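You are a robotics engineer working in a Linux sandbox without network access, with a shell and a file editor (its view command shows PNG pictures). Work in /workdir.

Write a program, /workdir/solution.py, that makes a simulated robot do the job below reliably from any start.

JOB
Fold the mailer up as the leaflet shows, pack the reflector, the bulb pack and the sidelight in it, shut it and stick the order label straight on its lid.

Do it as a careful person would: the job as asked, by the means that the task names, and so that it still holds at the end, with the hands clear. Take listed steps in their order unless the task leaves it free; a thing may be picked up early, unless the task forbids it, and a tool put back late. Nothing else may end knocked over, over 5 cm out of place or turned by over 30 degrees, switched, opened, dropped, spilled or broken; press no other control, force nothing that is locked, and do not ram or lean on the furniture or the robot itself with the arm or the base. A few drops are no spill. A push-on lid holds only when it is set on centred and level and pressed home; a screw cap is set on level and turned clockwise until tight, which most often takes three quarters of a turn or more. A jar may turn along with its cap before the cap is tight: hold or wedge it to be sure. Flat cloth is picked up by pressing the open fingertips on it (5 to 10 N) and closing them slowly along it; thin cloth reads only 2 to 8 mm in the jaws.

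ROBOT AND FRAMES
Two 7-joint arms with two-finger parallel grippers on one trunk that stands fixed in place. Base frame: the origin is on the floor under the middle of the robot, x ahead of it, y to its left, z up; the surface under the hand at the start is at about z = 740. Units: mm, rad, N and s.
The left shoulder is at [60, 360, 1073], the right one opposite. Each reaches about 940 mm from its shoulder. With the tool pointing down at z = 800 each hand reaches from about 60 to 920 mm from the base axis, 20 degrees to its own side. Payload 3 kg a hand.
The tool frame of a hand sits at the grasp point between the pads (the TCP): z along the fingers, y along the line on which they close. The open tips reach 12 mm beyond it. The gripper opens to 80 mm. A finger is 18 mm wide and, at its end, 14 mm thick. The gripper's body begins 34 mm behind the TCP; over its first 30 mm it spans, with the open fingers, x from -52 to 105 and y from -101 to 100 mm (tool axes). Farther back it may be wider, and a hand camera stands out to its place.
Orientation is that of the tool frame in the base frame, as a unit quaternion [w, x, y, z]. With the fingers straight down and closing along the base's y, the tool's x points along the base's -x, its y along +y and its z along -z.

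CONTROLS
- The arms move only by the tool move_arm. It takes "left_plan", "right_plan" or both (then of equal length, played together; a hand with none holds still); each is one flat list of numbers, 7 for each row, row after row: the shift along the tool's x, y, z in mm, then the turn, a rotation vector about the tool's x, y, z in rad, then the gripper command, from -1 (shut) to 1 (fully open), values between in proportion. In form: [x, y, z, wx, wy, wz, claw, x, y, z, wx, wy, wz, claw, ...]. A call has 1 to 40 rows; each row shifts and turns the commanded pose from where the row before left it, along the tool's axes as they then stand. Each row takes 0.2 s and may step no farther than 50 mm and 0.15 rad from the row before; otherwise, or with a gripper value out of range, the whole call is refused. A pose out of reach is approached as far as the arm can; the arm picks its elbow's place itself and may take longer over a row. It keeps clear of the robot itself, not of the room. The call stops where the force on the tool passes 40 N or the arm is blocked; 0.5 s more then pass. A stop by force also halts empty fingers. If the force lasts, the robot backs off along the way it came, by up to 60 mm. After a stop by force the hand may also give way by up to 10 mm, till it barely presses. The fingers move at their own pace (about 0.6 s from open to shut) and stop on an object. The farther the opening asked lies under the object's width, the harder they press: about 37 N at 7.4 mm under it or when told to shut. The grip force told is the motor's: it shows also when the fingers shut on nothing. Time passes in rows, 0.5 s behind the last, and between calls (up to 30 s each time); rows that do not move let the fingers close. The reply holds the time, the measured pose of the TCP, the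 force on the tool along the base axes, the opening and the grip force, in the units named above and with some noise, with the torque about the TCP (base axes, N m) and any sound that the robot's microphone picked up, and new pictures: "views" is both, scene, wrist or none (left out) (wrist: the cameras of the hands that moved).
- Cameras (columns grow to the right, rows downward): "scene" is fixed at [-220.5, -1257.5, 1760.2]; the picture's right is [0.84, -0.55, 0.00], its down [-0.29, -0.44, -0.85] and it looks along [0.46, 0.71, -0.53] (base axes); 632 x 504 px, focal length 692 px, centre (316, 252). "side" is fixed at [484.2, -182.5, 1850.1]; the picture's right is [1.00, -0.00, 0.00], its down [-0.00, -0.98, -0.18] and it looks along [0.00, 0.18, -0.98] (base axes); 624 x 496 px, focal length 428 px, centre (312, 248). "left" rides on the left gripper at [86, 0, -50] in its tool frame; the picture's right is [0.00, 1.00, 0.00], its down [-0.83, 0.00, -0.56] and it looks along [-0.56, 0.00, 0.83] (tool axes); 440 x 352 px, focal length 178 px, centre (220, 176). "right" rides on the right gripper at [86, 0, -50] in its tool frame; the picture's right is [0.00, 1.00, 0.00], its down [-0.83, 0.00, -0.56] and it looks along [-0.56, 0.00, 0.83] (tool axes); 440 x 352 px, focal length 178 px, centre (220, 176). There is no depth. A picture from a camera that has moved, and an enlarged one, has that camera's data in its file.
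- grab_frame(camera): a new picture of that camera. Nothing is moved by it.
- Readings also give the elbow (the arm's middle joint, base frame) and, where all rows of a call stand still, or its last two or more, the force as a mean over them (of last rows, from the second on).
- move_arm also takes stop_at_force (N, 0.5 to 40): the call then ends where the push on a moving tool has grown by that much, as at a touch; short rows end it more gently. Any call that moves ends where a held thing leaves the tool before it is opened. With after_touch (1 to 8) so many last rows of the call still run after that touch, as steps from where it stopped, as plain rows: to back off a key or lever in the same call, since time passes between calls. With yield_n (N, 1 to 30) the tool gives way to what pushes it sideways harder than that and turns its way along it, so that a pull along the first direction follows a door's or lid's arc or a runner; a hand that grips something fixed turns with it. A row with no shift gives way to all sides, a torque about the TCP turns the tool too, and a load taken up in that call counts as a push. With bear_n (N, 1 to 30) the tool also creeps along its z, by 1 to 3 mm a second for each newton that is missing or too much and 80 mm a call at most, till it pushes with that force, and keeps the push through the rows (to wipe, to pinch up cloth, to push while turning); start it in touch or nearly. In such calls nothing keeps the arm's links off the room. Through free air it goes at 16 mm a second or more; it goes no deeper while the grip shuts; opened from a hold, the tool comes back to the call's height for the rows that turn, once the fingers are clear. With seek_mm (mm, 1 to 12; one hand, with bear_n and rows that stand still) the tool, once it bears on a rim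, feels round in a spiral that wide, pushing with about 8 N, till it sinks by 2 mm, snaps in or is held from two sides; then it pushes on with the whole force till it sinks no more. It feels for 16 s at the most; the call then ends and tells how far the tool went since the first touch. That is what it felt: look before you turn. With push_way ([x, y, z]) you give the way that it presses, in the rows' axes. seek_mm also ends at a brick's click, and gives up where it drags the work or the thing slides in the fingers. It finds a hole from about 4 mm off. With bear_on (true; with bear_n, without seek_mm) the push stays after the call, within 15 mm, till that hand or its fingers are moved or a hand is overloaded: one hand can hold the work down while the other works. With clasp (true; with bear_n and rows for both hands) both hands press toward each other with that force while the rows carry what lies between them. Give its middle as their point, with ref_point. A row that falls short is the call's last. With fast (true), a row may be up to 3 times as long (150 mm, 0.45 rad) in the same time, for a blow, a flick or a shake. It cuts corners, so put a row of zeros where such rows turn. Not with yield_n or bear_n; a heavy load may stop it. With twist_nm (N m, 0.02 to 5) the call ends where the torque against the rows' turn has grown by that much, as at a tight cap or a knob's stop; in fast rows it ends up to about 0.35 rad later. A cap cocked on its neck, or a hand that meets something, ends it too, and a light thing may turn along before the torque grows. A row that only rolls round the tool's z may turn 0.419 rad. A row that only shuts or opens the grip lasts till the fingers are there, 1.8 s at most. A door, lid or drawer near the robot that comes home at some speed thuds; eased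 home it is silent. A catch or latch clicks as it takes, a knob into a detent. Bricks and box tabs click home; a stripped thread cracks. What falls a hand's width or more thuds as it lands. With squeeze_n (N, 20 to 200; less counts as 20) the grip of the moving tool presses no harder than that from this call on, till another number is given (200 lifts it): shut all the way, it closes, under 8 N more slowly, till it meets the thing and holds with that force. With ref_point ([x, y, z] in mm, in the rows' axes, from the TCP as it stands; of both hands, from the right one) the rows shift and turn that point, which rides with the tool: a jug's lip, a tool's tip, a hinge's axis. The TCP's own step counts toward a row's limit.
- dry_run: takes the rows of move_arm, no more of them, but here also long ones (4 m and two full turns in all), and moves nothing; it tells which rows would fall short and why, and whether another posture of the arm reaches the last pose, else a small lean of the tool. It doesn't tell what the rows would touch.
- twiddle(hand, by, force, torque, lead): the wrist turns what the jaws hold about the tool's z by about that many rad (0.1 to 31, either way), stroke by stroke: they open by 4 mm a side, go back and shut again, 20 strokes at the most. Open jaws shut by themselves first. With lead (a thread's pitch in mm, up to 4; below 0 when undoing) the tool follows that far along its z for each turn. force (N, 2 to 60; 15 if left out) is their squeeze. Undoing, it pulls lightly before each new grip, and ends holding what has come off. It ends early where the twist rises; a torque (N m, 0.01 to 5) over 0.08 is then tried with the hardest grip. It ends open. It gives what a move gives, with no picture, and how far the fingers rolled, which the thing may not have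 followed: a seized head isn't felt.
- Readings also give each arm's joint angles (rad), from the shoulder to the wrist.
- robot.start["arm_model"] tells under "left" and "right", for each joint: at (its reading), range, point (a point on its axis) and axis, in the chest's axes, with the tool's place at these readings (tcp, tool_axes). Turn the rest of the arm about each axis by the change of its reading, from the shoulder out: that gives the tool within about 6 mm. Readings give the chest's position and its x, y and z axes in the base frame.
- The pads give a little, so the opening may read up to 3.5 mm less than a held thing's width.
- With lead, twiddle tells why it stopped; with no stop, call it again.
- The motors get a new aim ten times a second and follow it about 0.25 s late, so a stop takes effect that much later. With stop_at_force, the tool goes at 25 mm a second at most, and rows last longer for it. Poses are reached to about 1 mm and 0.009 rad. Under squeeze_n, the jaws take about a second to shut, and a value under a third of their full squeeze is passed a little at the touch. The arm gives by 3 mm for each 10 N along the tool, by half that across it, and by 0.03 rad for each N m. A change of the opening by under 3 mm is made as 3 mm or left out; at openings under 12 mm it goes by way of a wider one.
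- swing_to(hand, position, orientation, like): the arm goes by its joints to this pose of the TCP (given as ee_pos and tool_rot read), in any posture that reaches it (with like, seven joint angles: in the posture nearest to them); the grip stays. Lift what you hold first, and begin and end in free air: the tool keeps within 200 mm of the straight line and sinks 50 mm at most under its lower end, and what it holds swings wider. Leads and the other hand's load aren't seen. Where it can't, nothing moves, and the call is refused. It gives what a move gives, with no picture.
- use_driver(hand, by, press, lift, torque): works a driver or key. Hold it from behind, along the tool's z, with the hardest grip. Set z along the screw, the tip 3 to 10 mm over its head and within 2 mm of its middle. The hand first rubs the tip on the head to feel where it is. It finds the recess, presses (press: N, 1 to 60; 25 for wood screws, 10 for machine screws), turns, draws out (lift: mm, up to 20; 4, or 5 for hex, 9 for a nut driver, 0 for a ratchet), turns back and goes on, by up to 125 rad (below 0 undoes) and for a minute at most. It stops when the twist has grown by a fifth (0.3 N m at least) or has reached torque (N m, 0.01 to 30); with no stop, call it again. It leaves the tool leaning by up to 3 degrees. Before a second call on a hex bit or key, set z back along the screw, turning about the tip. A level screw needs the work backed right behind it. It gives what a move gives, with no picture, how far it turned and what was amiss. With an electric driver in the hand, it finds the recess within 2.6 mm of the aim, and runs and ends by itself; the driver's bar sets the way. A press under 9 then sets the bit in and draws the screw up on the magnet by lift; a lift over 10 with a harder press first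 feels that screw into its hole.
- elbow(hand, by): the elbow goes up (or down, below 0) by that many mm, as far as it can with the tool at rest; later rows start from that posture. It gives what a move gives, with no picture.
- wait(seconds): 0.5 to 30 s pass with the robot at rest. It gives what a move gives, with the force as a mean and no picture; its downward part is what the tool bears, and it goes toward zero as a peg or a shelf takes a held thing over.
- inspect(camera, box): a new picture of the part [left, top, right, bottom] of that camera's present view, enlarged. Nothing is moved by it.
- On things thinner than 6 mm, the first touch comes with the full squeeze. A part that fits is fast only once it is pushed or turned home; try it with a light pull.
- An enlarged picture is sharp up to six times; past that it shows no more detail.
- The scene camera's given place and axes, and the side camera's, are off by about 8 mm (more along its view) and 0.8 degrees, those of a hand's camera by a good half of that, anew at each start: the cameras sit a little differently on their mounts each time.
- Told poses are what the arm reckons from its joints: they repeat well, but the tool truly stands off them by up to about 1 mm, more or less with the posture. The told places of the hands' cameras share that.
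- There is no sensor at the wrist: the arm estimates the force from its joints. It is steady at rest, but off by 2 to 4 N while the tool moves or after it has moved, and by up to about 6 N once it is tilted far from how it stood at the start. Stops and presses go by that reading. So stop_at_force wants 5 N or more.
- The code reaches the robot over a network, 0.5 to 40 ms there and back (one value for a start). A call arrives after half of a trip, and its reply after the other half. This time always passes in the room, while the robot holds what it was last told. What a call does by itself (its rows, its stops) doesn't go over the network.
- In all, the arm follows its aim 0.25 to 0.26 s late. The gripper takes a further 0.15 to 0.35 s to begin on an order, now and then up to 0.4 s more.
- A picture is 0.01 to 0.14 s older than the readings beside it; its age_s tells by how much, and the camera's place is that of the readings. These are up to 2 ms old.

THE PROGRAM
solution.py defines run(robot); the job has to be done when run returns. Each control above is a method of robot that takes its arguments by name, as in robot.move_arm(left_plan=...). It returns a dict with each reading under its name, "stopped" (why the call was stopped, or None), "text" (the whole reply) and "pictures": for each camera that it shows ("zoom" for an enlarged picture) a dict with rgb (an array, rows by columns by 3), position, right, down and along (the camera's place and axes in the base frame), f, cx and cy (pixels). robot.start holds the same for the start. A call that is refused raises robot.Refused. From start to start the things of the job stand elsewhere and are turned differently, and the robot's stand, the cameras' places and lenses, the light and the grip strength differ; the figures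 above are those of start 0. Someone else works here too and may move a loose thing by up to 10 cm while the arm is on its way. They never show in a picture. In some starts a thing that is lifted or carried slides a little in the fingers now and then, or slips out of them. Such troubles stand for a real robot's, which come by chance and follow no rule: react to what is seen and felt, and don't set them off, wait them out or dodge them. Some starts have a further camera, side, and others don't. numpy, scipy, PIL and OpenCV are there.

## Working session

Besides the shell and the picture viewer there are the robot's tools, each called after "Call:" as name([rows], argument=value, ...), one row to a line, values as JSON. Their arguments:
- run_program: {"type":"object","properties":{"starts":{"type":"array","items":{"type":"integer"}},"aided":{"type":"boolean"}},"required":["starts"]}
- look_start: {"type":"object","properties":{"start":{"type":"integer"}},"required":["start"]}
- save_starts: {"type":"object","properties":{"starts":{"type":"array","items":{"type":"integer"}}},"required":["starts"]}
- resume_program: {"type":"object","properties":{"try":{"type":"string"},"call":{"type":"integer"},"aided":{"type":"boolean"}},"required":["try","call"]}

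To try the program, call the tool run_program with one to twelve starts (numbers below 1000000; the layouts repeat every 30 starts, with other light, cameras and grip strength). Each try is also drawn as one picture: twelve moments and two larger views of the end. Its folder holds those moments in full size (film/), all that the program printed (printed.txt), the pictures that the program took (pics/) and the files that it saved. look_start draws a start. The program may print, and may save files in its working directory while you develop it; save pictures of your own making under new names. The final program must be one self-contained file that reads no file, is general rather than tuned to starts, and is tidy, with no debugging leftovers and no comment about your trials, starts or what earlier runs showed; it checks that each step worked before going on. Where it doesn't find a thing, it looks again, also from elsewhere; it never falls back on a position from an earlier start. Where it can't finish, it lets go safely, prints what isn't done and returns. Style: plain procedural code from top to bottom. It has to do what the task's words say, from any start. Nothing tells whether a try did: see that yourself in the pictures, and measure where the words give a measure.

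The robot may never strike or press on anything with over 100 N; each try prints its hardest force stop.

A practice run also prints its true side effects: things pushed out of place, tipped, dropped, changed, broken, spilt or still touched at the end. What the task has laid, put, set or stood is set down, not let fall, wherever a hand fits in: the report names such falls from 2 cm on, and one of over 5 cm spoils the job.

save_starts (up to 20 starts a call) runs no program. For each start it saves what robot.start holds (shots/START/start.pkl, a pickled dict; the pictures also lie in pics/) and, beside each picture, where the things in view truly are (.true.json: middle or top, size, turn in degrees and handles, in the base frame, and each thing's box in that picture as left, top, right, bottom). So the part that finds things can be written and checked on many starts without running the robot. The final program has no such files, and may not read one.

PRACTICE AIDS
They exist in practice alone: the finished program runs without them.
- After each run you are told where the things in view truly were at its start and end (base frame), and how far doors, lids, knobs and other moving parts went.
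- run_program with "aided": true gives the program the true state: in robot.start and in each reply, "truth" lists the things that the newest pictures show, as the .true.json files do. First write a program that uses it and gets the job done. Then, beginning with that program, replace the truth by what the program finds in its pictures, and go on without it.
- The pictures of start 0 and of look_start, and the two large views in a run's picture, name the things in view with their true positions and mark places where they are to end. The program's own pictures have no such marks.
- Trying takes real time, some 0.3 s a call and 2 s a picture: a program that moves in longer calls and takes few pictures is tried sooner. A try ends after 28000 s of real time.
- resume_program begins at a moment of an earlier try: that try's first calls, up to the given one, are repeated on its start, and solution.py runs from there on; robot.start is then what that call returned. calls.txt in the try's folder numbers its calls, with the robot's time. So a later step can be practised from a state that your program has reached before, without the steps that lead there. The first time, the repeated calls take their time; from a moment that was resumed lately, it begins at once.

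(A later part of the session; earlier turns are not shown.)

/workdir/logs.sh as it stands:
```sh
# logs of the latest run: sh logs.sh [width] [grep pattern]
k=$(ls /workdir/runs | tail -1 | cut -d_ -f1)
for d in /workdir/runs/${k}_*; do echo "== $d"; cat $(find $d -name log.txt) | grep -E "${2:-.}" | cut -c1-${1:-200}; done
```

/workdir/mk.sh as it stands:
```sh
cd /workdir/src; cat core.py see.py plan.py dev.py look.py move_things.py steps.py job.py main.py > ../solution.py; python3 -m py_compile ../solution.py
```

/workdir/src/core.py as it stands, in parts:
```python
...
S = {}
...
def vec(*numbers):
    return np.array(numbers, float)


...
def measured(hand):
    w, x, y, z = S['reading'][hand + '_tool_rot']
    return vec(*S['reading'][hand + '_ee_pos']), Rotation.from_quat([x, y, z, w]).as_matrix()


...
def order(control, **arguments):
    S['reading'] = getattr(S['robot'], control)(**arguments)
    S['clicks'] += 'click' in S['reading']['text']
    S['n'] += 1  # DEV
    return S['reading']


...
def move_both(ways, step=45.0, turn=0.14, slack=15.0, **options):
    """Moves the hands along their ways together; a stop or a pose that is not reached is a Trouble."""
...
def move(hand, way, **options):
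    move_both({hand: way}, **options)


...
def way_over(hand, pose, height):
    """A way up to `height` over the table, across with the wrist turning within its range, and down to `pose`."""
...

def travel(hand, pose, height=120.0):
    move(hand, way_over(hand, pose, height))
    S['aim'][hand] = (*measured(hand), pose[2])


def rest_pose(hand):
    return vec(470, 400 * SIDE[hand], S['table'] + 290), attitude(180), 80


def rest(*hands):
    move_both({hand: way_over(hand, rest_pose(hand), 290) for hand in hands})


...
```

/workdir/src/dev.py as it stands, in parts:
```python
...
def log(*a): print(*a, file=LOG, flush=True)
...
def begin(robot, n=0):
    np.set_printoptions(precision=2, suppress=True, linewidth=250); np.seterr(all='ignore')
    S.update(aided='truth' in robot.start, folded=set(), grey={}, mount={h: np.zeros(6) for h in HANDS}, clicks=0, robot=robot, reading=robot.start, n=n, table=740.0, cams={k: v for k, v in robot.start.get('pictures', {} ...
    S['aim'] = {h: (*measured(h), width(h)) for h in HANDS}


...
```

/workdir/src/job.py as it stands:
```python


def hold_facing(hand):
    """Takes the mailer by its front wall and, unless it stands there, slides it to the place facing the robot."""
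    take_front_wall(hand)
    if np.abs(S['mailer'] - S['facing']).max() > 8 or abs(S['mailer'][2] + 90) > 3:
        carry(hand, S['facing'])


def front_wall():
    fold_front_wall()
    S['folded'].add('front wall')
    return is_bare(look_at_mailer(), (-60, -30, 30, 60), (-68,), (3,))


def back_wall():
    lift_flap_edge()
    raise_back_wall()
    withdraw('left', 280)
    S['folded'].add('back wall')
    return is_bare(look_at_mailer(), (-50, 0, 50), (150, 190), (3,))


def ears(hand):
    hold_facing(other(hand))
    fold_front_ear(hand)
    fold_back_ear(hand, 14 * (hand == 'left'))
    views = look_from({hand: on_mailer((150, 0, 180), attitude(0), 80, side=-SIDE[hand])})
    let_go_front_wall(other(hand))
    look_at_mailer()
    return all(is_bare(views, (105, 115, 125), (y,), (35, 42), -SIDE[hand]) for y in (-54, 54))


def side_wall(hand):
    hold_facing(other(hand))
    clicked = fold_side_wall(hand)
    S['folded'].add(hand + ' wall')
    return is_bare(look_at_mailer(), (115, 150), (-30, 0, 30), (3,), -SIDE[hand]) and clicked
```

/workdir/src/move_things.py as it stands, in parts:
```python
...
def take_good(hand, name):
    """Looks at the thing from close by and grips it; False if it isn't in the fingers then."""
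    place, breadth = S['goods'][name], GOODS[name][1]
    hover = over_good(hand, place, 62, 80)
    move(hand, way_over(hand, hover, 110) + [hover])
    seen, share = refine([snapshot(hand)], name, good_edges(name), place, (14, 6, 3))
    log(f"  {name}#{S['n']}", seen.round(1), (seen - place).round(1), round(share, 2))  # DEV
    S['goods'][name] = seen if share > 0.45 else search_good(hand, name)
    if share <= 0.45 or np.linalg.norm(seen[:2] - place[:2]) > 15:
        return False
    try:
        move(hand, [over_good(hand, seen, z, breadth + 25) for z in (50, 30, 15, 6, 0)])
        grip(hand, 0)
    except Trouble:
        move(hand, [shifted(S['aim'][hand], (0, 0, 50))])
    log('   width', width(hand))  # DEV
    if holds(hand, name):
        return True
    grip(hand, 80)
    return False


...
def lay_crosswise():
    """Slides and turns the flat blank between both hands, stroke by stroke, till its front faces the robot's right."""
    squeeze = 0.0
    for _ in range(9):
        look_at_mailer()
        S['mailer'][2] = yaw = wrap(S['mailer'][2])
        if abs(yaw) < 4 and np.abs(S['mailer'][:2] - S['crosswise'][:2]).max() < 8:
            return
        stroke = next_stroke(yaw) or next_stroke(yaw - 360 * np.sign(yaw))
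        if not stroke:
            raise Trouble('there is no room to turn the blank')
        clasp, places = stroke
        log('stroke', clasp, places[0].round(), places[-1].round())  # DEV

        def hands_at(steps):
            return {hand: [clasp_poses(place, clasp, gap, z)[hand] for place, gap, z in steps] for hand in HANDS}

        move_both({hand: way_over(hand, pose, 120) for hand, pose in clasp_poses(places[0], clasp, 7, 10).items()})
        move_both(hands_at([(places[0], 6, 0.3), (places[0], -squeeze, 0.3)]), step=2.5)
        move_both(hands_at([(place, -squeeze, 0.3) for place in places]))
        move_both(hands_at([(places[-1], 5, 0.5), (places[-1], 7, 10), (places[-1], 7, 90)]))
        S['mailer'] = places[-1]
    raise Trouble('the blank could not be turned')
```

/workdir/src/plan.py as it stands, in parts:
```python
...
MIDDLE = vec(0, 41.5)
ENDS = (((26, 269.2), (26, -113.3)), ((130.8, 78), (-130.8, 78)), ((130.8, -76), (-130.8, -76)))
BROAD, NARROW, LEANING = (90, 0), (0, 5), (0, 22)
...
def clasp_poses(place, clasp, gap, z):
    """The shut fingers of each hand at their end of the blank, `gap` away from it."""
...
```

Call:
run_program(starts=[5,9], aided=true)

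```text
start 5: the program ran to its end; ended at 93 s after 56 calls; force stops 1, the hardest at 40 N; side effects: sp mailer front is still touched; sp mailer flap is still touched; picture: runs/051_start5/film.png
truly, at the start (base frame, mm): mailer middle [736.0, -32.0, 741.0], turned 77.0 degrees; reflector middle [559.0, 216.0, 748.0], turned -66.0 degrees; mailer inside top [732.0, -31.0, 743.0], turned 77.0 degrees; bulb pack middle [654.0, 229.0, 748.0], turned -29.0 degrees; sidelight middle [648.0, 339.0, 748.0], turned -18.0 degrees; order label middle [519.0, -300.0, 816.0], turned -99.0 degrees; label feeder middle [573.0, -308.0, 777.0], turned -99.0 degrees; mailer left back ear middle [632.0, -119.0, 741.0], turned to 0.0 degrees (shut 90.0, open 0.0); mailer left lid wing middle [553.0, -93.0, 741.0], turned to 0.0 degrees (shut 90.0, open 0.0); mailer left inner wall middle [694.0, -216.0, 741.0], turned to -0.0 degrees (shut 90.0, open 0.0); mailer left wall top middle [701.0, -183.0, 741.0], turned to -0.0 degrees (shut 90.0, open 0.0); mailer left outer wall middle [709.0, -149.0, 741.0], turned to -0.0 degrees (shut 90.0, open 0.0); mailer lid middle [576.0, 5.0, 741.0], turned to -0.0 degrees (shut 90.0, open 0.0); mailer back wall middle [655.0, -13.0, 741.0], turned to -0.0 degrees (shut 90.0, open 0.0); mailer left front ear middle [791.0, -155.0, 741.0], turned to -0.0 degrees (shut 90.0, open 0.0); mailer tuck flap middle [500.0, 22.0, 741.0], turned to -0.0 degrees (shut 90.0, open 0.0)
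truly, at the end (base frame, mm): mailer middle [723.0, -23.0, 742.0], turned 35.0 degrees; reflector middle [628.0, 526.0, 748.0], turned 0.0 degrees; mailer inside top [721.0, -20.0, 743.0], turned 35.0 degrees; bulb pack middle [808.0, 390.0, 748.0], turned 0.0 degrees; sidelight middle [703.0, 420.0, 748.0], turned -1.0 degrees; order label middle [519.0, -300.0, 816.0], turned -99.0 degrees; mailer front wall middle [771.0, -91.0, 742.0], turned to -0.0 degrees (shut 90.0, open 0.0); mailer tuck flap middle [585.0, 175.0, 742.0], turned to -0.0 degrees (shut 90.0, open 0.0); mailer right front ear middle [858.0, -28.0, 742.0], turned to 0.3 degrees (shut 90.0, open 0.0); mailer lid middle [629.0, 112.0, 742.0], turned to 0.0 degrees (shut 90.0, open 0.0); mailer left front ear middle [682.0, -151.0, 742.0], turned to 0.2 degrees (shut 90.0, open 0.0); mailer right lid wing middle [711.0, 169.0, 742.0], turned to 0.1 degrees (shut 90.0, open 0.0); mailer right outer wall middle [822.0, 46.0, 742.0], turned to 0.0 degrees (shut 90.0, open 0.0); mailer right wall top middle [850.0, 66.0, 742.0], turned to 0.0 degrees (shut 90.0, open 0.0); mailer left lid wing middle [547.0, 54.0, 742.0], turned to 0.1 degrees (shut 90.0, open 0.0); mailer left outer wall middle [625.0, -92.0, 742.0], turned to 0.0 degrees (shut 90.0, open 0.0)
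truly, parts that move: mailer left back ear turns from 90 (shut) to 0 (open) degrees: 0 at the start, 0 to 0.1 on the way, 0.1 at the end; mailer left lid wing turns from 90 (shut) to 0 (open) degrees: 0 at the start, 0 to 0.1 on the way, 0.1 at the end; mailer left inner wall turns from 90 (shut) to 0 (open) degrees: -0 at the start, -0 to -0 on the way, 0 at the end; mailer left wall top turns from 90 (shut) to 0 (open) degrees: -0 at the start, -0 to 0.1 on the way, 0.1 at the end; mailer left outer wall turns from 90 (shut) to 0 (open) degrees: -0 at the start, -0 to -0 on the way, 0 at the end; mailer lid turns from 90 (shut) to 0 (open) degrees: -0 at the start, -0 to -0 on the way, 0 at the end; mailer back wall turns from 90 (shut) to 0 (open) degrees: -0 at the start, -0 to -0 on the way, -0 at the end; mailer left front ear turns from 90 (shut) to 0 (open) degrees: -0 at the start, -0 to 0.2 on the way, 0.2 at the end
the arm was stopped: stopped in row 4 (left hand): the force on the tool passed its limit at 40 N (the readings are from after the stop); the commanded pose is now the measured one

start 9: the program ran to its end; ended at 85 s after 51 calls; force stops 1, the hardest at 40 N; side effects: sp mailer right back ear is still touched; sp mailer left back ear is still touched; picture: runs/051_start9/film.png
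truly, at the start (base frame, mm): mailer middle [402.0, -63.0, 741.0], turned -112.0 degrees; reflector middle [281.0, 283.0, 748.0], turned -68.0 degrees; mailer inside top [406.0, -64.0, 743.0], turned -112.0 degrees; bulb pack middle [515.0, 328.0, 748.0], turned -128.0 degrees; sidelight middle [400.0, 285.0, 748.0], turned 153.0 degrees; order label middle [424.0, -430.0, 816.0], turned -84.0 degrees; mailer lid middle [554.0, -126.0, 741.0], turned to -0.0 degrees (shut 90.0, open 0.0); mailer back wall middle [479.0, -95.0, 741.0], turned to -0.0 degrees (shut 90.0, open 0.0); mailer right lid wing middle [516.0, -218.0, 741.0], turned to 0.0 degrees (shut 90.0, open 0.0); mailer right back ear middle [436.0, -193.0, 741.0], turned to 0.0 degrees (shut 90.0, open 0.0); mailer tuck flap middle [626.0, -155.0, 741.0], turned to -0.0 degrees (shut 90.0, open 0.0); mailer left lid wing middle [592.0, -33.0, 741.0], turned to 0.0 degrees (shut 90.0, open 0.0); mailer left back ear middle [518.0, 5.0, 741.0], turned to 0.0 degrees (shut 90.0, open 0.0); mailer right outer wall middle [356.0, -174.0, 741.0], turned to -0.0 degrees (shut 90.0, open 0.0); mailer right wall top middle [343.0, -206.0, 741.0], turned to -0.0 degrees (shut 90.0, open 0.0); mailer left inner wall middle [474.0, 112.0, 741.0], turned to -0.0 degrees (shut 90.0, open 0.0)
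truly, at the end (base frame, mm): mailer middle [406.0, -59.0, 742.0], turned -110.0 degrees; reflector middle [500.0, 436.0, 748.0], turned 179.0 degrees; mailer inside top [409.0, -60.0, 743.0], turned -110.0 degrees; bulb pack middle [576.0, 331.0, 748.0], turned -180.0 degrees; sidelight middle [394.0, 390.0, 748.0], turned 179.0 degrees; order label middle [424.0, -430.0, 816.0], turned -84.0 degrees; mailer left back ear middle [519.0, 15.0, 742.0], turned to 1.0 degrees (shut 90.0, open 0.0); mailer right back ear middle [447.0, -188.0, 742.0], turned to 0.0 degrees (shut 90.0, open 0.0); mailer left wall top middle [458.0, 87.0, 742.0], turned to 0.0 degrees (shut 90.0, open 0.0); mailer left outer wall middle [446.0, 54.0, 742.0], turned to 0.0 degrees (shut 90.0, open 0.0); mailer left inner wall middle [469.0, 119.0, 742.0], turned to 0.0 degrees (shut 90.0, open 0.0); mailer right wall top middle [354.0, -205.0, 742.0], turned to 0.0 degrees (shut 90.0, open 0.0); mailer right outer wall middle [366.0, -172.0, 742.0], turned to 0.0 degrees (shut 90.0, open 0.0); mailer right inner wall middle [343.0, -237.0, 742.0], turned to -0.0 degrees (shut 90.0, open 0.0); mailer right lid wing middle [527.0, -208.0, 742.0], turned to 0.0 degrees (shut 90.0, open 0.0); mailer left lid wing middle [594.0, -20.0, 742.0], turned to 0.0 degrees (shut 90.0, open 0.0)
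truly, parts that move: mailer lid turns from 90 (shut) to 0 (open) degrees: -0 at the start, -0 to -0 on the way, -0 at the end; mailer back wall turns from 90 (shut) to 0 (open) degrees: -0 at the start, -0 to -0 on the way, -0 at the end; mailer right lid wing turns from 90 (shut) to 0 (open) degrees: 0 at the start, 0 to 0 on the way, 0 at the end; mailer right back ear turns from 90 (shut) to 0 (open) degrees: 0 at the start, 0 to 0.1 on the way, 0 at the end; mailer tuck flap turns from 90 (shut) to 0 (open) degrees: -0 at the start, -0 to -0 on the way, -0 at the end; mailer left lid wing turns from 90 (shut) to 0 (open) degrees: 0 at the start, 0 to 0 on the way, 0 at the end; mailer left back ear turns from 90 (shut) to 0 (open) degrees: 0 at the start, 0 to 1 on the way, 1 at the end; mailer right outer wall turns from 90 (shut) to 0 (open) degrees: -0 at the start, -0 to -0 on the way, 0 at the end
the arm was stopped: stopped in row 4 (right hand): the force on the tool passed its limit at 40 N (the readings are from after the stop); the commanded pose is now the measured one
```

```bash
cd /workdir && sh logs.sh 220 | awk '/^==|stroke/{p=1} /^blank/{p=0} p'
```

```text
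== /workdir/runs/051_start5
stroke (((130.8, 78), (-130.8, 78)), ((90, 0), (0, 22))) [736. -31.  77.] [713. -13.  43.]
#41 t66 r p -141 78 3 e 1.3 0.3 0.2 F -5 2 0 w0 
#42 t69 l p 179 10 1 e -2.4 0.5 -0.5 F 5 -1 1 w0 
  look#46 [726.2 -15.7  47.7] moved [13.5 -3.1  4.9] 0.91
stroke (((130.8, 78), (-130.8, 78)), ((90, 0), (90, 0))) [726. -16.  48.] [722. -20.  39.]
#48 t78 l p 146 79 1 e -2.0 -0.9 -0.2 F 5 2 0 w0 
#48 t78 r p -145 78 0 e 1.0 -0.2 0.3 F -5 1 -0 w0 
#49 t80 l p 151 57 0 e -2.4 -1.2 0.0 F 5 3 2 w0 
  look#53 [722.4 -19.4  39.1] moved [0.8 0.7 0.1] 0.92
stroke (((26, 269.2), (26, -113.3)), ((90, 0), (0, 22))) [722. -19.  39.] [662.  56.   0.]
#56 t93 l p 47 284 1 e 36.8 -0.4 -0.3 F -0 8 1 w8 stopped in row 4 (left hand): the force on the tool passed its limit at 40 
#56 t93 r p 11 -127 5 e -18.3 15.5 -1.6 F -2 -4 1 w0 stopped in row 4 (left hand): the force on the tool passed its limit at 40 
TROUBLE the arm was stopped: stopped in row 4 (left hand): the force on the tool passed its limit at 40 N (the readings are from after the stop); the commanded pose is now the measured one
== /workdir/runs/051_start9
stroke (((-130.8, 78), (130.8, 78)), ((90, 0), (90, 0))) [ 402.  -63. -112.] [424. -82. -45.]
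#50 t84 l p -150 78 0 e 5.9 0.1 -0.1 F -7 -5 10 w0 
#51 t85 l p -153 65 0 e 4.6 -21.9 0.0 F -4 -5 6 w0 stopped in row 4 (right hand): the force on the tool passed its limit at 40
#51 t85 r p 141 92 1 e -9.5 18.3 -0.7 F 5 -1 -3 w9 stopped in row 4 (right hand): the force on the tool passed its limit at 40
TROUBLE the arm was stopped: stopped in row 4 (right hand): the force on the tool passed its limit at 40 N (the readings are from after the stop); the commanded pose is now the measured one
```

```bash
cd /workdir && tail -6 runs/051_start9/calls.txt | cut -c1-600; tail -4 runs/051_start5/calls.txt | cut -c1-600; ls runs/051_start9/film; grep -n "clasp" -r runs/0[0-4]*/solution.py | cut -d: -f1 | uniq -c | head -20
```

```text
46 78.8 s move_arm
47 78.8 s grab_frame
48 78.8 s grab_frame
49 82.1 s move_arm
50 84.0 s move_arm
51 85.2 s move_arm
53 84.2 s grab_frame
54 89.7 s move_arm
55 91.7 s move_arm
56 92.9 s move_arm
00_0s.png
01_6s.png
02_15s.png
03_27s.png
04_34s.png
05_39s.png
06_47s.png
07_55s.png
08_62s.png
09_75s.png
10_82s.png
11_85s.png
      2 runs/018_start14/solution.py
      2 runs/019_start14/solution.py
     16 runs/049_start13/solution.py
     16 runs/049_start5/solution.py
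     16 runs/049_start9/solution.py
```

View /workdir/runs/051_start9/film.png

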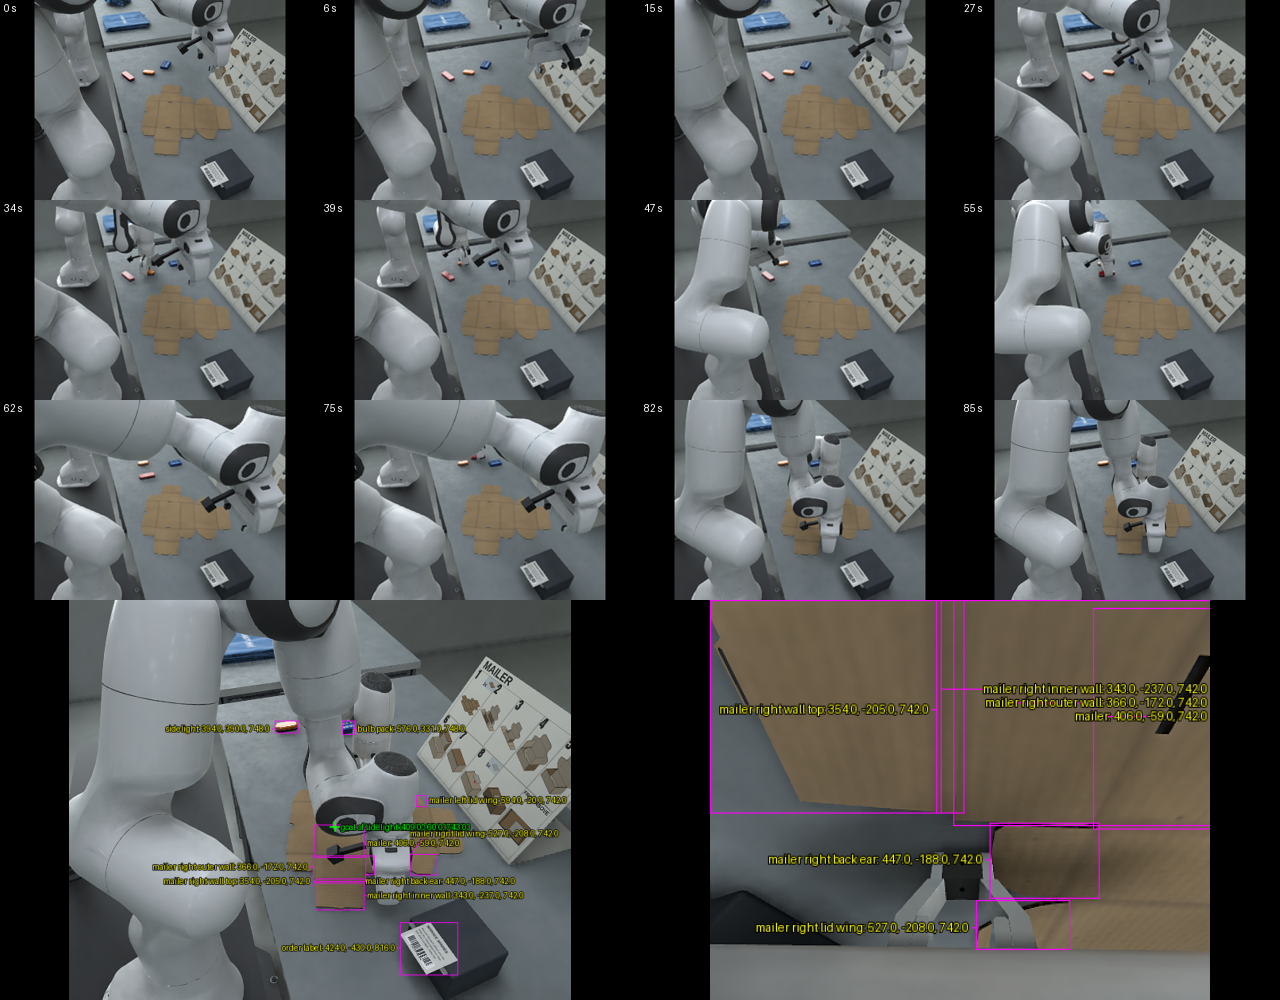

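```bash
cd /workdir && grep -n -B3 -A32 "def clasp" runs/019_start14/solution.py | cut -c1-200 | head -70; cat runs/019_start14/log.txt 2>/dev/null | head -24 | cut -c1-200 || true; head -24 runs/019_start14/printed.txt | cut -c1-200
```

```text
275-    move('left', way_over('left', (vec(*to, 740 + 16.5), R2, 0), 36)); grip('left', 65)
276-
277-
278:def clasp(target):
279-    def poses(gap, z):
280-        R = attitude(180)
281-        return {'left': on_mailer((0, 270 + gap, z), R, 0, inner_corner(R, (0, -1, 0), 0)), 'right': on_mailer((25, -114.5 - gap, z), R, 0, inner_corner(R, (0, 1, 0), 0))}
282-    move_both({h: way_over(h, p, 110) for h, p in poses(8, 8).items()})
283-    move_both({h: [p, poses(-1, .5)[h]] for h, p in poses(6, .5).items()}, step=2.5)
284-    a, b = vec(*S['mailer']), vec(*target); ways = {h: [] for h in HANDS}
285-    for t in np.linspace(0, 1, 12)[1:]:
286-        S['mailer'] = tuple(a + (b - a) * t)
287-        for h, p in poses(-1, .5).items(): ways[h].append(p)
288-    move_both(ways)
289-    move_both({h: [p, poses(8, 80)[h]] for h, p in poses(6, .5).items()})
290-
291-
292-def run(robot):
293-    begin(robot); rest(*HANDS)
294-    T = truth(('side', 'scene')); exact(T)
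295-    pick_place(T, 'bulb pack', (620, 300)); pick_place(T, 'sidelight', (730, 300)); pick_place(T, 'reflector', (520, 400))
296-    clasp((460, -80, 0)); exact(angles())
297-    fold_front_wall(); exact(angles())
298-    fold_back_wall(); rest(*HANDS); angles()
#1 t2 l p 470 401 278 e 0.1 -0.6 -0.2 F 1 0 -0 w80 
#1 t2 r p 470 -400 278 e 0.1 0.3 0.1 F -1 -1 0 w80 
#4 t6 l p 193 174 4 e 0.6 0.3 -0.3 F -0 0 -0 w65 
#5 t7 l p 193 174 4 e 0.5 -0.0 -0.3 F -0 0 -0 w42 
#6 t10 l p 297 376 4 e 0.1 -0.4 0.2 F 1 -0 -0 w42 
#7 t11 l p 297 375 4 e 0.2 -0.0 0.2 F 1 -0 -1 w65 
#8 t13 l p 57 329 5 e 0.8 -0.3 -0.6 F -1 -1 -0 w65 
#9 t15 l p 57 329 4 e 0.4 -0.4 -0.3 F -1 -1 -1 w34 
#10 t18 l p 404 349 5 e 0.1 -0.2 -0.8 F -1 0 0 w34 
#11 t19 l p 404 349 4 e 0.1 -0.2 0.4 F -1 0 0 w65 
#12 t24 l p 164 370 5 e -0.2 0.7 -0.8 F -1 1 1 w65 
#13 t25 l p 164 370 4 e -0.0 0.3 -0.4 F -0 1 0 w34 
#14 t30 l p 225 496 5 e 0.1 0.5 -0.3 F 0 1 -1 w34 
#15 t31 l p 224 496 5 e 0.3 0.4 -0.3 F 1 1 -1 w65 
#16 t34 l p -1 291 9 e 0.8 0.5 -0.9 F -1 0 -1 w0 
#16 t34 r p 25 -136 8 e -0.1 -0.3 0.1 F -1 -2 1 w0 
#17 t36 l p -0 283 1 e 0.2 -0.7 -0.6 F 1 4 -0 w0 
#17 t36 r p 25 -128 1 e -0.2 1.3 -0.2 F -0 -5 0 w0 
#18 t38 l p -60 252 1 e 60.0 30.1 -0.9 F -1 8 -0 w9 stopped in row 7 (left hand): the force on the tool passed its limit at 40 
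#18 t38 r p 21 -157 1 e 3.8 29.8 -0.7 F 1 -10 0 w0 stopped in row 7 (left hand): the force on the tool passed its limit at 40 
Traceback (most recent call last):
  File "solution.py", line 296, in run
    clasp((460, -80, 0)); exact(angles())
    ~~~~~^^^^^^^^^^^^^^^
  File "solution.py", line 288, in clasp
    move_both(ways)
    ~~~~~~~~~^^^^^^
  File "solution.py", line 113, in move_both
    raise Trouble('the arm was stopped: ' + (reply['stopped'] or 'a pose is out of reach'))
<run_path>.Trouble: the arm was stopped: stopped in row 7 (left hand): the force on the tool passed its limit at 40 N (the readings are from after the stop); the commanded pose is now the measured one
```

```bash
cd /workdir && ls runs | sed -n '17,30p' | tr '\n' ' '; tail -12 runs/018_start14/printed.txt | cut -c1-160; for r in 020 021 022; do echo "== $r"; sed -n '/^def run/,$p' runs/${r}_*/solution.py | cut -c1-220 | head -30; head -14 runs/${r}_*/printed.txt | cut -c1-160; done
```

```text
018_start14 019_start14 020_start14 021_start14 022_start14 023_start14 024_start14 025_start14 026_start14 027_start14 028_start14 029_start14 030_start14 031_start14   File "solution.py", line 273, in pick_place
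    travel('left', (p, R, 65), 90); grip('left', 0)
    ~~~~~~^^^^^^^^^^^^^^^^^^^^^^^^
  File "solution.py", line 146, in travel
    move(hand, way_over(hand, pose, height))
    ~~~~^^^^^^^^^^^^^^^^^^^^^^^^^^^^^^^^^^^^
  File "solution.py", line 117, in move
    move_both({hand: way}, **options)
    ~~~~~~~~~^^^^^^^^^^^^^^^^^^^^^^^^
  File "solution.py", line 113, in move_both
    raise Trouble('the arm was stopped: ' + (reply['stopped'] or 'a pose is out of reach'))
<run_path>.Trouble: the arm was stopped: a pose is out of reach
== 020
def run(robot):
    begin(robot, 16); S['mailer'] = (422, -136, 14)
    def poses(gap, z):
        R = attitude(180)
        return {'left': on_mailer((0, 270 + gap, z), R, 0, inner_corner(R, (0, -1, 0), 0)), 'right': on_mailer((25, -114.5 - gap, z), R, 0, inner_corner(R, (0, 1, 0), 0))}
    S['aim'] = poses(8, 8)
    def stroke(target, gap, z, n, per):
        a, b = vec(*S['mailer']), vec(*target); ways = {h: [] for h in HANDS}
        for i, t in enumerate(np.linspace(0, 1, n + 1)[1:]):
            S['mailer'] = tuple(a + (b - a) * t)
            for h, p in poses(gap, z).items(): ways[h].append(p)
            if (i + 1) % per == 0:
                try: move_both(ways)
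                except Trouble: return
                ways = {h: [] for h in HANDS}
    move_both({h: [p] for h, p in poses(6, 1.5).items()}, step=2.5)
    for z in (1, .5, 0, -.5, -1, -2, 1.5): move_both({h: [p] for h, p in poses(6, z).items()}, step=2.5)
    move_both({h: [p] for h, p in poses(-.7, 1.5).items()}, step=2.5)
    stroke((460, -80, 0), -.7, 1.5, 12, 4); angles()
    stroke((480, -80, -45), -.7, 1.5, 24, 12); angles()
    stroke((480, -120, 45), -.7, 1.5, 20, 20); angles()
== 021
def run(robot):
    begin(robot, 28); S['mailer'] = (460, -80, 0)
    def poses(gap, z):
        R = attitude(180)
        return {'left': on_mailer((0, 270 + gap, z), R, 0, inner_corner(R, (0, -1, 0), 0)), 'right': on_mailer((25, -114.5 - gap, z), R, 0, inner_corner(R, (0, 1, 0), 0))}
    S['aim'] = poses(-.7, 1.5)
    move_both({h: [p, poses(8, 80)[h]] for h, p in poses(6, 2).items()})
    exact(angles()); S['quiet'] = 0
    fold_front_wall(); exact(angles())
    fold_back_wall(); rest(*HANDS); angles()
== 022
def run(robot):
    begin(robot, 40); S['mailer'] = (460, -79, -1)
    fold_back_wall(); rest(*HANDS); angles()
Traceback (most recent call last):
  File "solution.py", line 286, in run
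    fold_back_wall(); rest(*HANDS); angles()
    ~~~~~~~~~~~~~~^^
  File "solution.py", line 251, in fold_back_wall
    press_down('right', (35, 172), attitude(90, 42, 270), 50)
    ~~~~~~~~~~^^^^^^^^^^^^^^^^^^^^^^^^^^^^^^^^^^^^^^^^^^^^^^^
  File "solution.py", line 219, in press_down
    travel(hand, shifted(touch, (0, 0, 8)), height)
    ~~~~~~^^^^^^^^^^^^^^^^^^^^^^^^^^^^^^^^^^^^^^^^^
```

```bash
cd /workdir && cat runs/020_start14/log.txt 2>/dev/null | cut -c1-170 | head -50; cat runs/020_start14/printed.txt | head; cat runs/020_start14/calls.txt | tail -16 | tr '\n' ';'
```

```text
#17 t35 l p -0 289 2 e 0.1 0.2 -0.1 F -0 1 -0 w0 
#17 t35 r p 25 -135 1 e 0.0 0.5 0.1 F 1 -1 1 w0 
#18 t36 l p 0 289 1 e -0.2 0.3 0.3 F -0 1 -0 w0 
#18 t36 r p 25 -135 1 e 0.0 0.6 -0.4 F 1 -1 0 w0 
#19 t36 l p -0 289 1 e 0.0 0.3 -0.2 F -0 1 -0 w0 
#19 t36 r p 25 -134 1 e -0.1 -0.3 0.0 F 0 -2 1 w0 
#20 t37 l p -0 289 1 e 0.0 0.3 -0.7 F -0 1 -0 w0 
#20 t37 r p 25 -134 1 e -0.1 -0.3 -0.5 F 0 -2 1 w0 
#21 t38 l p 0 289 0 e -0.1 0.2 -0.9 F 0 1 2 w0 
#21 t38 r p 25 -134 1 e 0.0 -0.3 -1.0 F -0 -1 4 w0 
#22 t39 l p 0 289 0 e -0.1 0.2 -1.3 F 1 1 3 w0 
#22 t39 r p 25 -134 1 e 0.0 -0.3 -1.5 F -1 -2 6 w0 
#23 t39 l p 0 289 0 e -0.1 0.2 -2.3 F 0 1 6 w0 
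#23 t39 r p 25 -134 0 e 0.0 -0.3 -2.5 F -2 -2 9 w0 
#24 t40 l p -0 289 1 e 0.1 0.1 0.4 F 0 1 -1 w0 
#24 t40 r p 25 -134 2 e -0.2 -0.1 0.0 F 1 -1 0 w0 
#25 t41 l p -1 283 1 e 0.8 -0.5 0.2 F -0 4 -0 w0 
#25 t41 r p 25 -128 2 e 0.1 0.8 0.0 F -0 -4 1 w0 
#26 t43 l p -0 284 2 e 0.3 -0.7 -0.1 F -1 3 -0 w0 
#26 t43 r p 25 -128 2 e 0.1 0.8 -0.2 F -1 -4 -1 w0 
#27 t44 l p -0 283 1 e 0.1 -0.6 0.3 F -3 4 -1 w0 
#27 t44 r p 25 -128 1 e -0.0 1.1 0.1 F 0 -4 0 w0 
#28 t45 l p 0 283 2 e -0.1 -0.5 -0.4 F -2 4 -1 w0 
#28 t45 r p 25 -128 1 e 0.0 1.1 0.6 F -0 -4 -0 w0 
     ([460.0, -81.0, 742.0], 0.0, 0) 
#30 t48 l p 1 284 3 e -0.8 -0.7 -1.1 F -1 4 -1 w0 
#30 t48 r p 25 -128 1 e -0.3 0.9 0.6 F 0 -2 -0 w0 
#31 t51 l p 0 284 2 e -0.4 -1.5 -0.7 F -3 3 -1 w0 
#31 t51 r p 25 -128 1 e -0.2 0.7 0.2 F 1 -3 -0 w0 
     ([480.0, -80.0, 742.0], -45.0, 0) 
#33 t56 l p -1 283 2 e 1.2 -0.7 0.0 F 0 4 -0 w0 
#33 t56 r p 25 -128 2 e -0.5 0.8 -0.5 F -1 -3 0 w0 
     ([481.0, -120.0, 742.0], 44.0, 0) 
19 36.4 s move_arm;20 37.1 s move_arm;21 37.9 s move_arm;22 38.6 s move_arm;23 39.3 s move_arm;24 40.2 s move_arm;25 41.4 s move_arm;26 42.7 s move_arm;27 44.0 s move_arm;28 45.4 s move_arm;29 45.4 s grab_frame;30 48.3 s move_arm;31 51.3 s move_arm;32 51.3 s grab_frame;33 55.9 s move_arm;34 56.0 s grab_frame;
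```

```bash
cd /workdir && cp src/main.py tmp/main_stage.py && cat > src/main.py <<'EOF'


def run(robot):
    begin(robot, 49); S['quiet'] = 0
    S['mailer'] = place = vec(402.4, -63.4, -112.3)
    clasp = (((-130.8, 78), (130.8, 78)), ((90, 0), (90, 0)))
    S['aim'] = clasp_poses(place, clasp, 7, 10)
    try:
        for gap, z in ((7, 10), (7, 4), (7, 1.5), (4, 1.5), (2, 1.5), (0.5, 1.5), (7, 1.5), (7, .7), (7, 0), (7, 1.5), (0.5, 1.5)):
            log(gap, z)
            move_both({h: [p] for h, p in clasp_poses(place, clasp, gap, z).items()}, step=2.5)
        log(S['reading']['text'])
    except Trouble as e:
        log('TROUBLE', e); print(e)
EOF
sh mk.sh
```

```text
(no output)
```

Call:
resume_program(try="051_start9", call=49, aided=true)

```text
start 9: the program ran to its end; ended at 91 s after 11 calls; force stops 0; side effects: sp mailer right back ear is still touched; picture: runs/052_start9/film.png
truly, at the start (base frame, mm): mailer middle [402.0, -63.0, 741.0], turned -112.0 degrees; reflector middle [281.0, 283.0, 748.0], turned -68.0 degrees; mailer inside top [406.0, -64.0, 743.0], turned -112.0 degrees; bulb pack middle [515.0, 328.0, 748.0], turned -128.0 degrees; sidelight middle [400.0, 285.0, 748.0], turned 153.0 degrees; order label middle [424.0, -430.0, 816.0], turned -84.0 degrees; mailer lid middle [554.0, -126.0, 741.0], turned to -0.0 degrees (shut 90.0, open 0.0); mailer back wall middle [479.0, -95.0, 741.0], turned to -0.0 degrees (shut 90.0, open 0.0); mailer right lid wing middle [516.0, -218.0, 741.0], turned to 0.0 degrees (shut 90.0, open 0.0); mailer right back ear middle [436.0, -193.0, 741.0], turned to 0.0 degrees (shut 90.0, open 0.0); mailer tuck flap middle [626.0, -155.0, 741.0], turned to -0.0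 degrees (shut 90.0, open 0.0); mailer left lid wing middle [592.0, -33.0, 741.0], turned to 0.0 degrees (shut 90.0, open 0.0); mailer left back ear middle [518.0, 5.0, 741.0], turned to 0.0 degrees (shut 90.0, open 0.0); mailer right outer wall middle [356.0, -174.0, 741.0], turned to -0.0 degrees (shut 90.0, open 0.0); mailer right wall top middle [343.0, -206.0, 741.0], turned to -0.0 degrees (shut 90.0, open 0.0); mailer left inner wall middle [474.0, 112.0, 741.0], turned to -0.0 degrees (shut 90.0, open 0.0)
truly, at the end (base frame, mm): mailer middle [402.0, -62.0, 741.0], turned -112.0 degrees; reflector middle [500.0, 436.0, 748.0], turned 179.0 degrees; mailer inside top [406.0, -63.0, 743.0], turned -112.0 degrees; bulb pack middle [576.0, 331.0, 748.0], turned -180.0 degrees; sidelight middle [394.0, 390.0, 748.0], turned 179.0 degrees; order label middle [424.0, -430.0, 816.0], turned -84.0 degrees; mailer right back ear middle [437.0, -192.0, 742.0], turned to 0.1 degrees (shut 90.0, open 0.0); mailer left back ear middle [519.0, 7.0, 742.0], turned to 0.0 degrees (shut 90.0, open 0.0); mailer left wall top middle [461.0, 82.0, 742.0], turned to -0.0 degrees (shut 90.0, open 0.0); mailer right wall top middle [344.0, -205.0, 741.0], turned to -0.0 degrees (shut 90.0, open 0.0); mailer right outer wall middle [357.0, -173.0, 741.0], turned to 0.0 degrees (shut 90.0, open 0.0); mailer left outer wall middle [448.0, 49.0, 742.0], turned to 0.0 degrees (shut 90.0, open 0.0); mailer left inner wall middle [474.0, 113.0, 742.0], turned to -0.0 degrees (shut 90.0, open 0.0); mailer right inner wall middle [331.0, -237.0, 741.0], turned to -0.0 degrees (shut 90.0, open 0.0); mailer right lid wing middle [517.0, -217.0, 741.0], turned to -0.0 degrees (shut 90.0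, open 0.0); mailer left lid wing middle [592.0, -31.0, 742.0], turned to 0.0 degrees (shut 90.0, open 0.0)
truly, parts that move: mailer lid turns from 90 (shut) to 0 (open) degrees: -0 at the start, -0 to -0 on the way, -0 at the end; mailer back wall turns from 90 (shut) to 0 (open) degrees: -0 at the start, -0 to -0 on the way, -0 at the end; mailer right lid wing turns from 90 (shut) to 0 (open) degrees: 0 at the start, 0 to 0 on the way, -0 at the end; mailer right back ear turns from 90 (shut) to 0 (open) degrees: 0 at the start, 0 to 0.1 on the way, 0.1 at the end; mailer tuck flap turns from 90 (shut) to 0 (open) degrees: -0 at the start, -0 to -0 on the way, -0 at the end; mailer left lid wing turns from 90 (shut) to 0 (open) degrees: 0 at the start, 0 to 0 on the way, 0 at the end; mailer left back ear turns from 90 (shut) to 0 (open) degrees: 0 at the start, 0 to 0 on the way, 0 at the end; mailer right outer wall turns from 90 (shut) to 0 (open) degrees: -0 at the start, -0 to -0 on the way, 0 at the end
```

```bash
cd /workdir && sh logs.sh 200 | grep -v truth | head -60
```

```text
== /workdir/runs/052_start9
7 10
#50 t83 l p -154 77 8 e 2.2 0.9 2.4 F 3 -1 0 w0 
#50 t83 r p 150 78 10 e 1.5 -0.4 -0.2 F -0 -1 -1 w0 
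7 4
#51 t84 l p -153 77 1 e 2.1 1.3 3.2 F 1 -1 1 w0 
#51 t84 r p 150 78 4 e 1.4 -0.5 0.2 F -1 -1 -0 w0 
7 1.5
#52 t85 l p -153 77 0 e 2.1 1.2 1.2 F 0 -1 5 w0 
#52 t85 r p 150 78 2 e 1.6 -0.4 -0.5 F -0 0 1 w0 
4 1.5
#53 t86 l p -152 77 0 e 4.1 1.3 1.1 F -4 -3 6 w0 
#53 t86 r p 147 78 2 e 1.4 -0.1 -0.6 F -1 -1 -3 w0 
2 1.5
#54 t86 l p -151 77 1 e 4.3 0.7 1.0 F -5 -4 6 w0 
#54 t86 r p 145 78 2 e 1.3 0.3 -0.6 F 1 -1 -1 w0 
0.5 1.5
#55 t87 l p -149 77 0 e 3.7 0.7 1.1 F -5 -2 6 w0 
#55 t87 r p 144 78 1 e 1.2 -0.3 0.2 F 0 -1 -1 w0 
7 1.5
#56 t88 l p -151 77 0 e -0.1 0.9 1.1 F 5 -1 7 w0 
#56 t88 r p 150 79 1 e 1.3 -0.5 0.2 F -1 -1 -2 w0 
7 0.7
#57 t89 l p -151 77 0 e 0.0 1.0 0.3 F 4 -1 7 w0 
#57 t89 r p 150 79 1 e 1.3 -0.6 -0.6 F -1 -1 -2 w0 
7 0
#58 t90 l p -151 77 0 e 0.2 0.9 -0.4 F 2 -2 10 w0 
#58 t90 r p 150 79 1 e 1.5 -0.5 -0.7 F -1 -0 -2 w0 
7 1.5
#59 t90 l p -152 77 0 e 0.3 1.0 1.1 F 3 -1 6 w0 
#59 t90 r p 150 78 2 e 1.1 -0.4 -0.2 F -1 -1 -2 w0 
0.5 1.5
#60 t92 l p -148 78 1 e 3.3 0.4 1.0 F -2 -2 7 w0 
#60 t92 r p 143 78 2 e 1.4 0.1 -0.3 F 2 -1 -2 w0 
t: 91.5
left_ee_pos: [530.4, 44.2, 752.5]
left_tool_rot: [-0.001, 0.192, 0.981, 0.002]
left_contact_force: [-1.6, 2.4, 7.3]
left_wrist_torque: [0.3, -0.18, 0.03]
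left_width: 0.0
left_grip_force: 27.7
left_joint angles: [-0.072, 0.778, 0.616, 2.053, -0.84, 0.581, 0.761]
left_elbow: [332.1, 332.1, 1250.9]
right_ee_pos: [420.1, -225.6, 753.8]
right_tool_rot: [0.001, 0.193, 0.981, -0.002]
right_contact_force: [-1.6, -2.0, -2.1]
right_wrist_torque: [0.15, -0.35, 0.03]
right_width: 0.0
right_grip_force: 28.1
right_joint angles: [0.726, 0.391, -0.211, 2.669, 0.698, 0.12, 0.222]
right_elbow: [216.8, -244.1, 1334.8]
left joints allow a turn about the tool's z of: [4.538, -2.443]
right joints allow a turn about the tool's z of: [2.269, -5.236]
chest position: [0.1, 0.0, 1073.1]
chest axes: [[1.0, 0.0, 0.0001], [0.0, 1.0, -0.0001], [-0.0001, 0.0001, 1.0]]
```

```bash
cd /workdir && cp tmp/main_stage.py src/main.py && python3 - <<'EOF'
s=open('src/core.py').read()
old=s[s.index("def travel(hand"):s.index("def rest_pose")]
new='''def travel_both(poses, height):
    """Takes the hands through free air to their poses, and sets the reckoning of these by the readings."""
    move_both({hand: way_over(hand, pose, height) for hand, pose in poses.items()})
    for hand, (aim, axes, opening) in poses.items():
        p, R = measured(hand)
        if not S.get('mute'): log(f"    drift#{S['n']}", hand[0], (aim - p).round(1), (1000 * Rotation.from_matrix(axes @ R.T).as_rotvec()).round())  # DEV
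        S['aim'][hand] = (p + np.clip((aim - p) / 2, -0.5, 0.5), axes if np.trace(R.T @ axes) > 2.9998 else R, opening)


def travel(hand, pose, height=120.0):
    travel_both({hand: pose}, height)


'''
s=s.replace(old,new)
s=s.replace("    move_both({hand: way_over(hand, rest_pose(hand), 290) for hand in hands})","    travel_both({hand: rest_pose(hand) for hand in hands}, 290)")
open('src/core.py','w').write(s)
s=open('src/move_things.py').read()
s=s.replace("move_both({hand: way_over(hand, pose, 120) for hand, pose in clasp_poses(places[0], clasp, 7, 10).items()})","travel_both(clasp_poses(places[0], clasp, 7, 10), 120)")
s=s.replace("[(places[0], 6, 0.3), (places[0], -squeeze, 0.3)]","[(places[0], 6, 1.5), (places[0], -squeeze, 1.5)]").replace("(place, -squeeze, 0.3)","(place, -squeeze, 1.5)").replace("(places[-1], 5, 0.5)","(places[-1], 5, 1.7)")
s=s.replace("    move(hand, way_over(hand, hover, 110) + [hover])\n","    travel(hand, hover, 110)\n    order('wait', seconds=0.5)\n")
open('src/move_things.py','w').write(s)
s=open('src/plan.py').read()
s=s.replace("ENDS = (((26, 269.2), (26, -113.3)), ((130.8, 78), (-130.8, 78)), ((130.8, -76), (-130.8, -76)))","ENDS = (((26, 269.2), (26, -113.3)), ((131.5, 78), (-131.5, 78)), ((131.5, -76), (-131.5, -76)))")
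open('src/plan.py','w').write(s)
EOF
sh mk.sh
```

```text
(no output)
```

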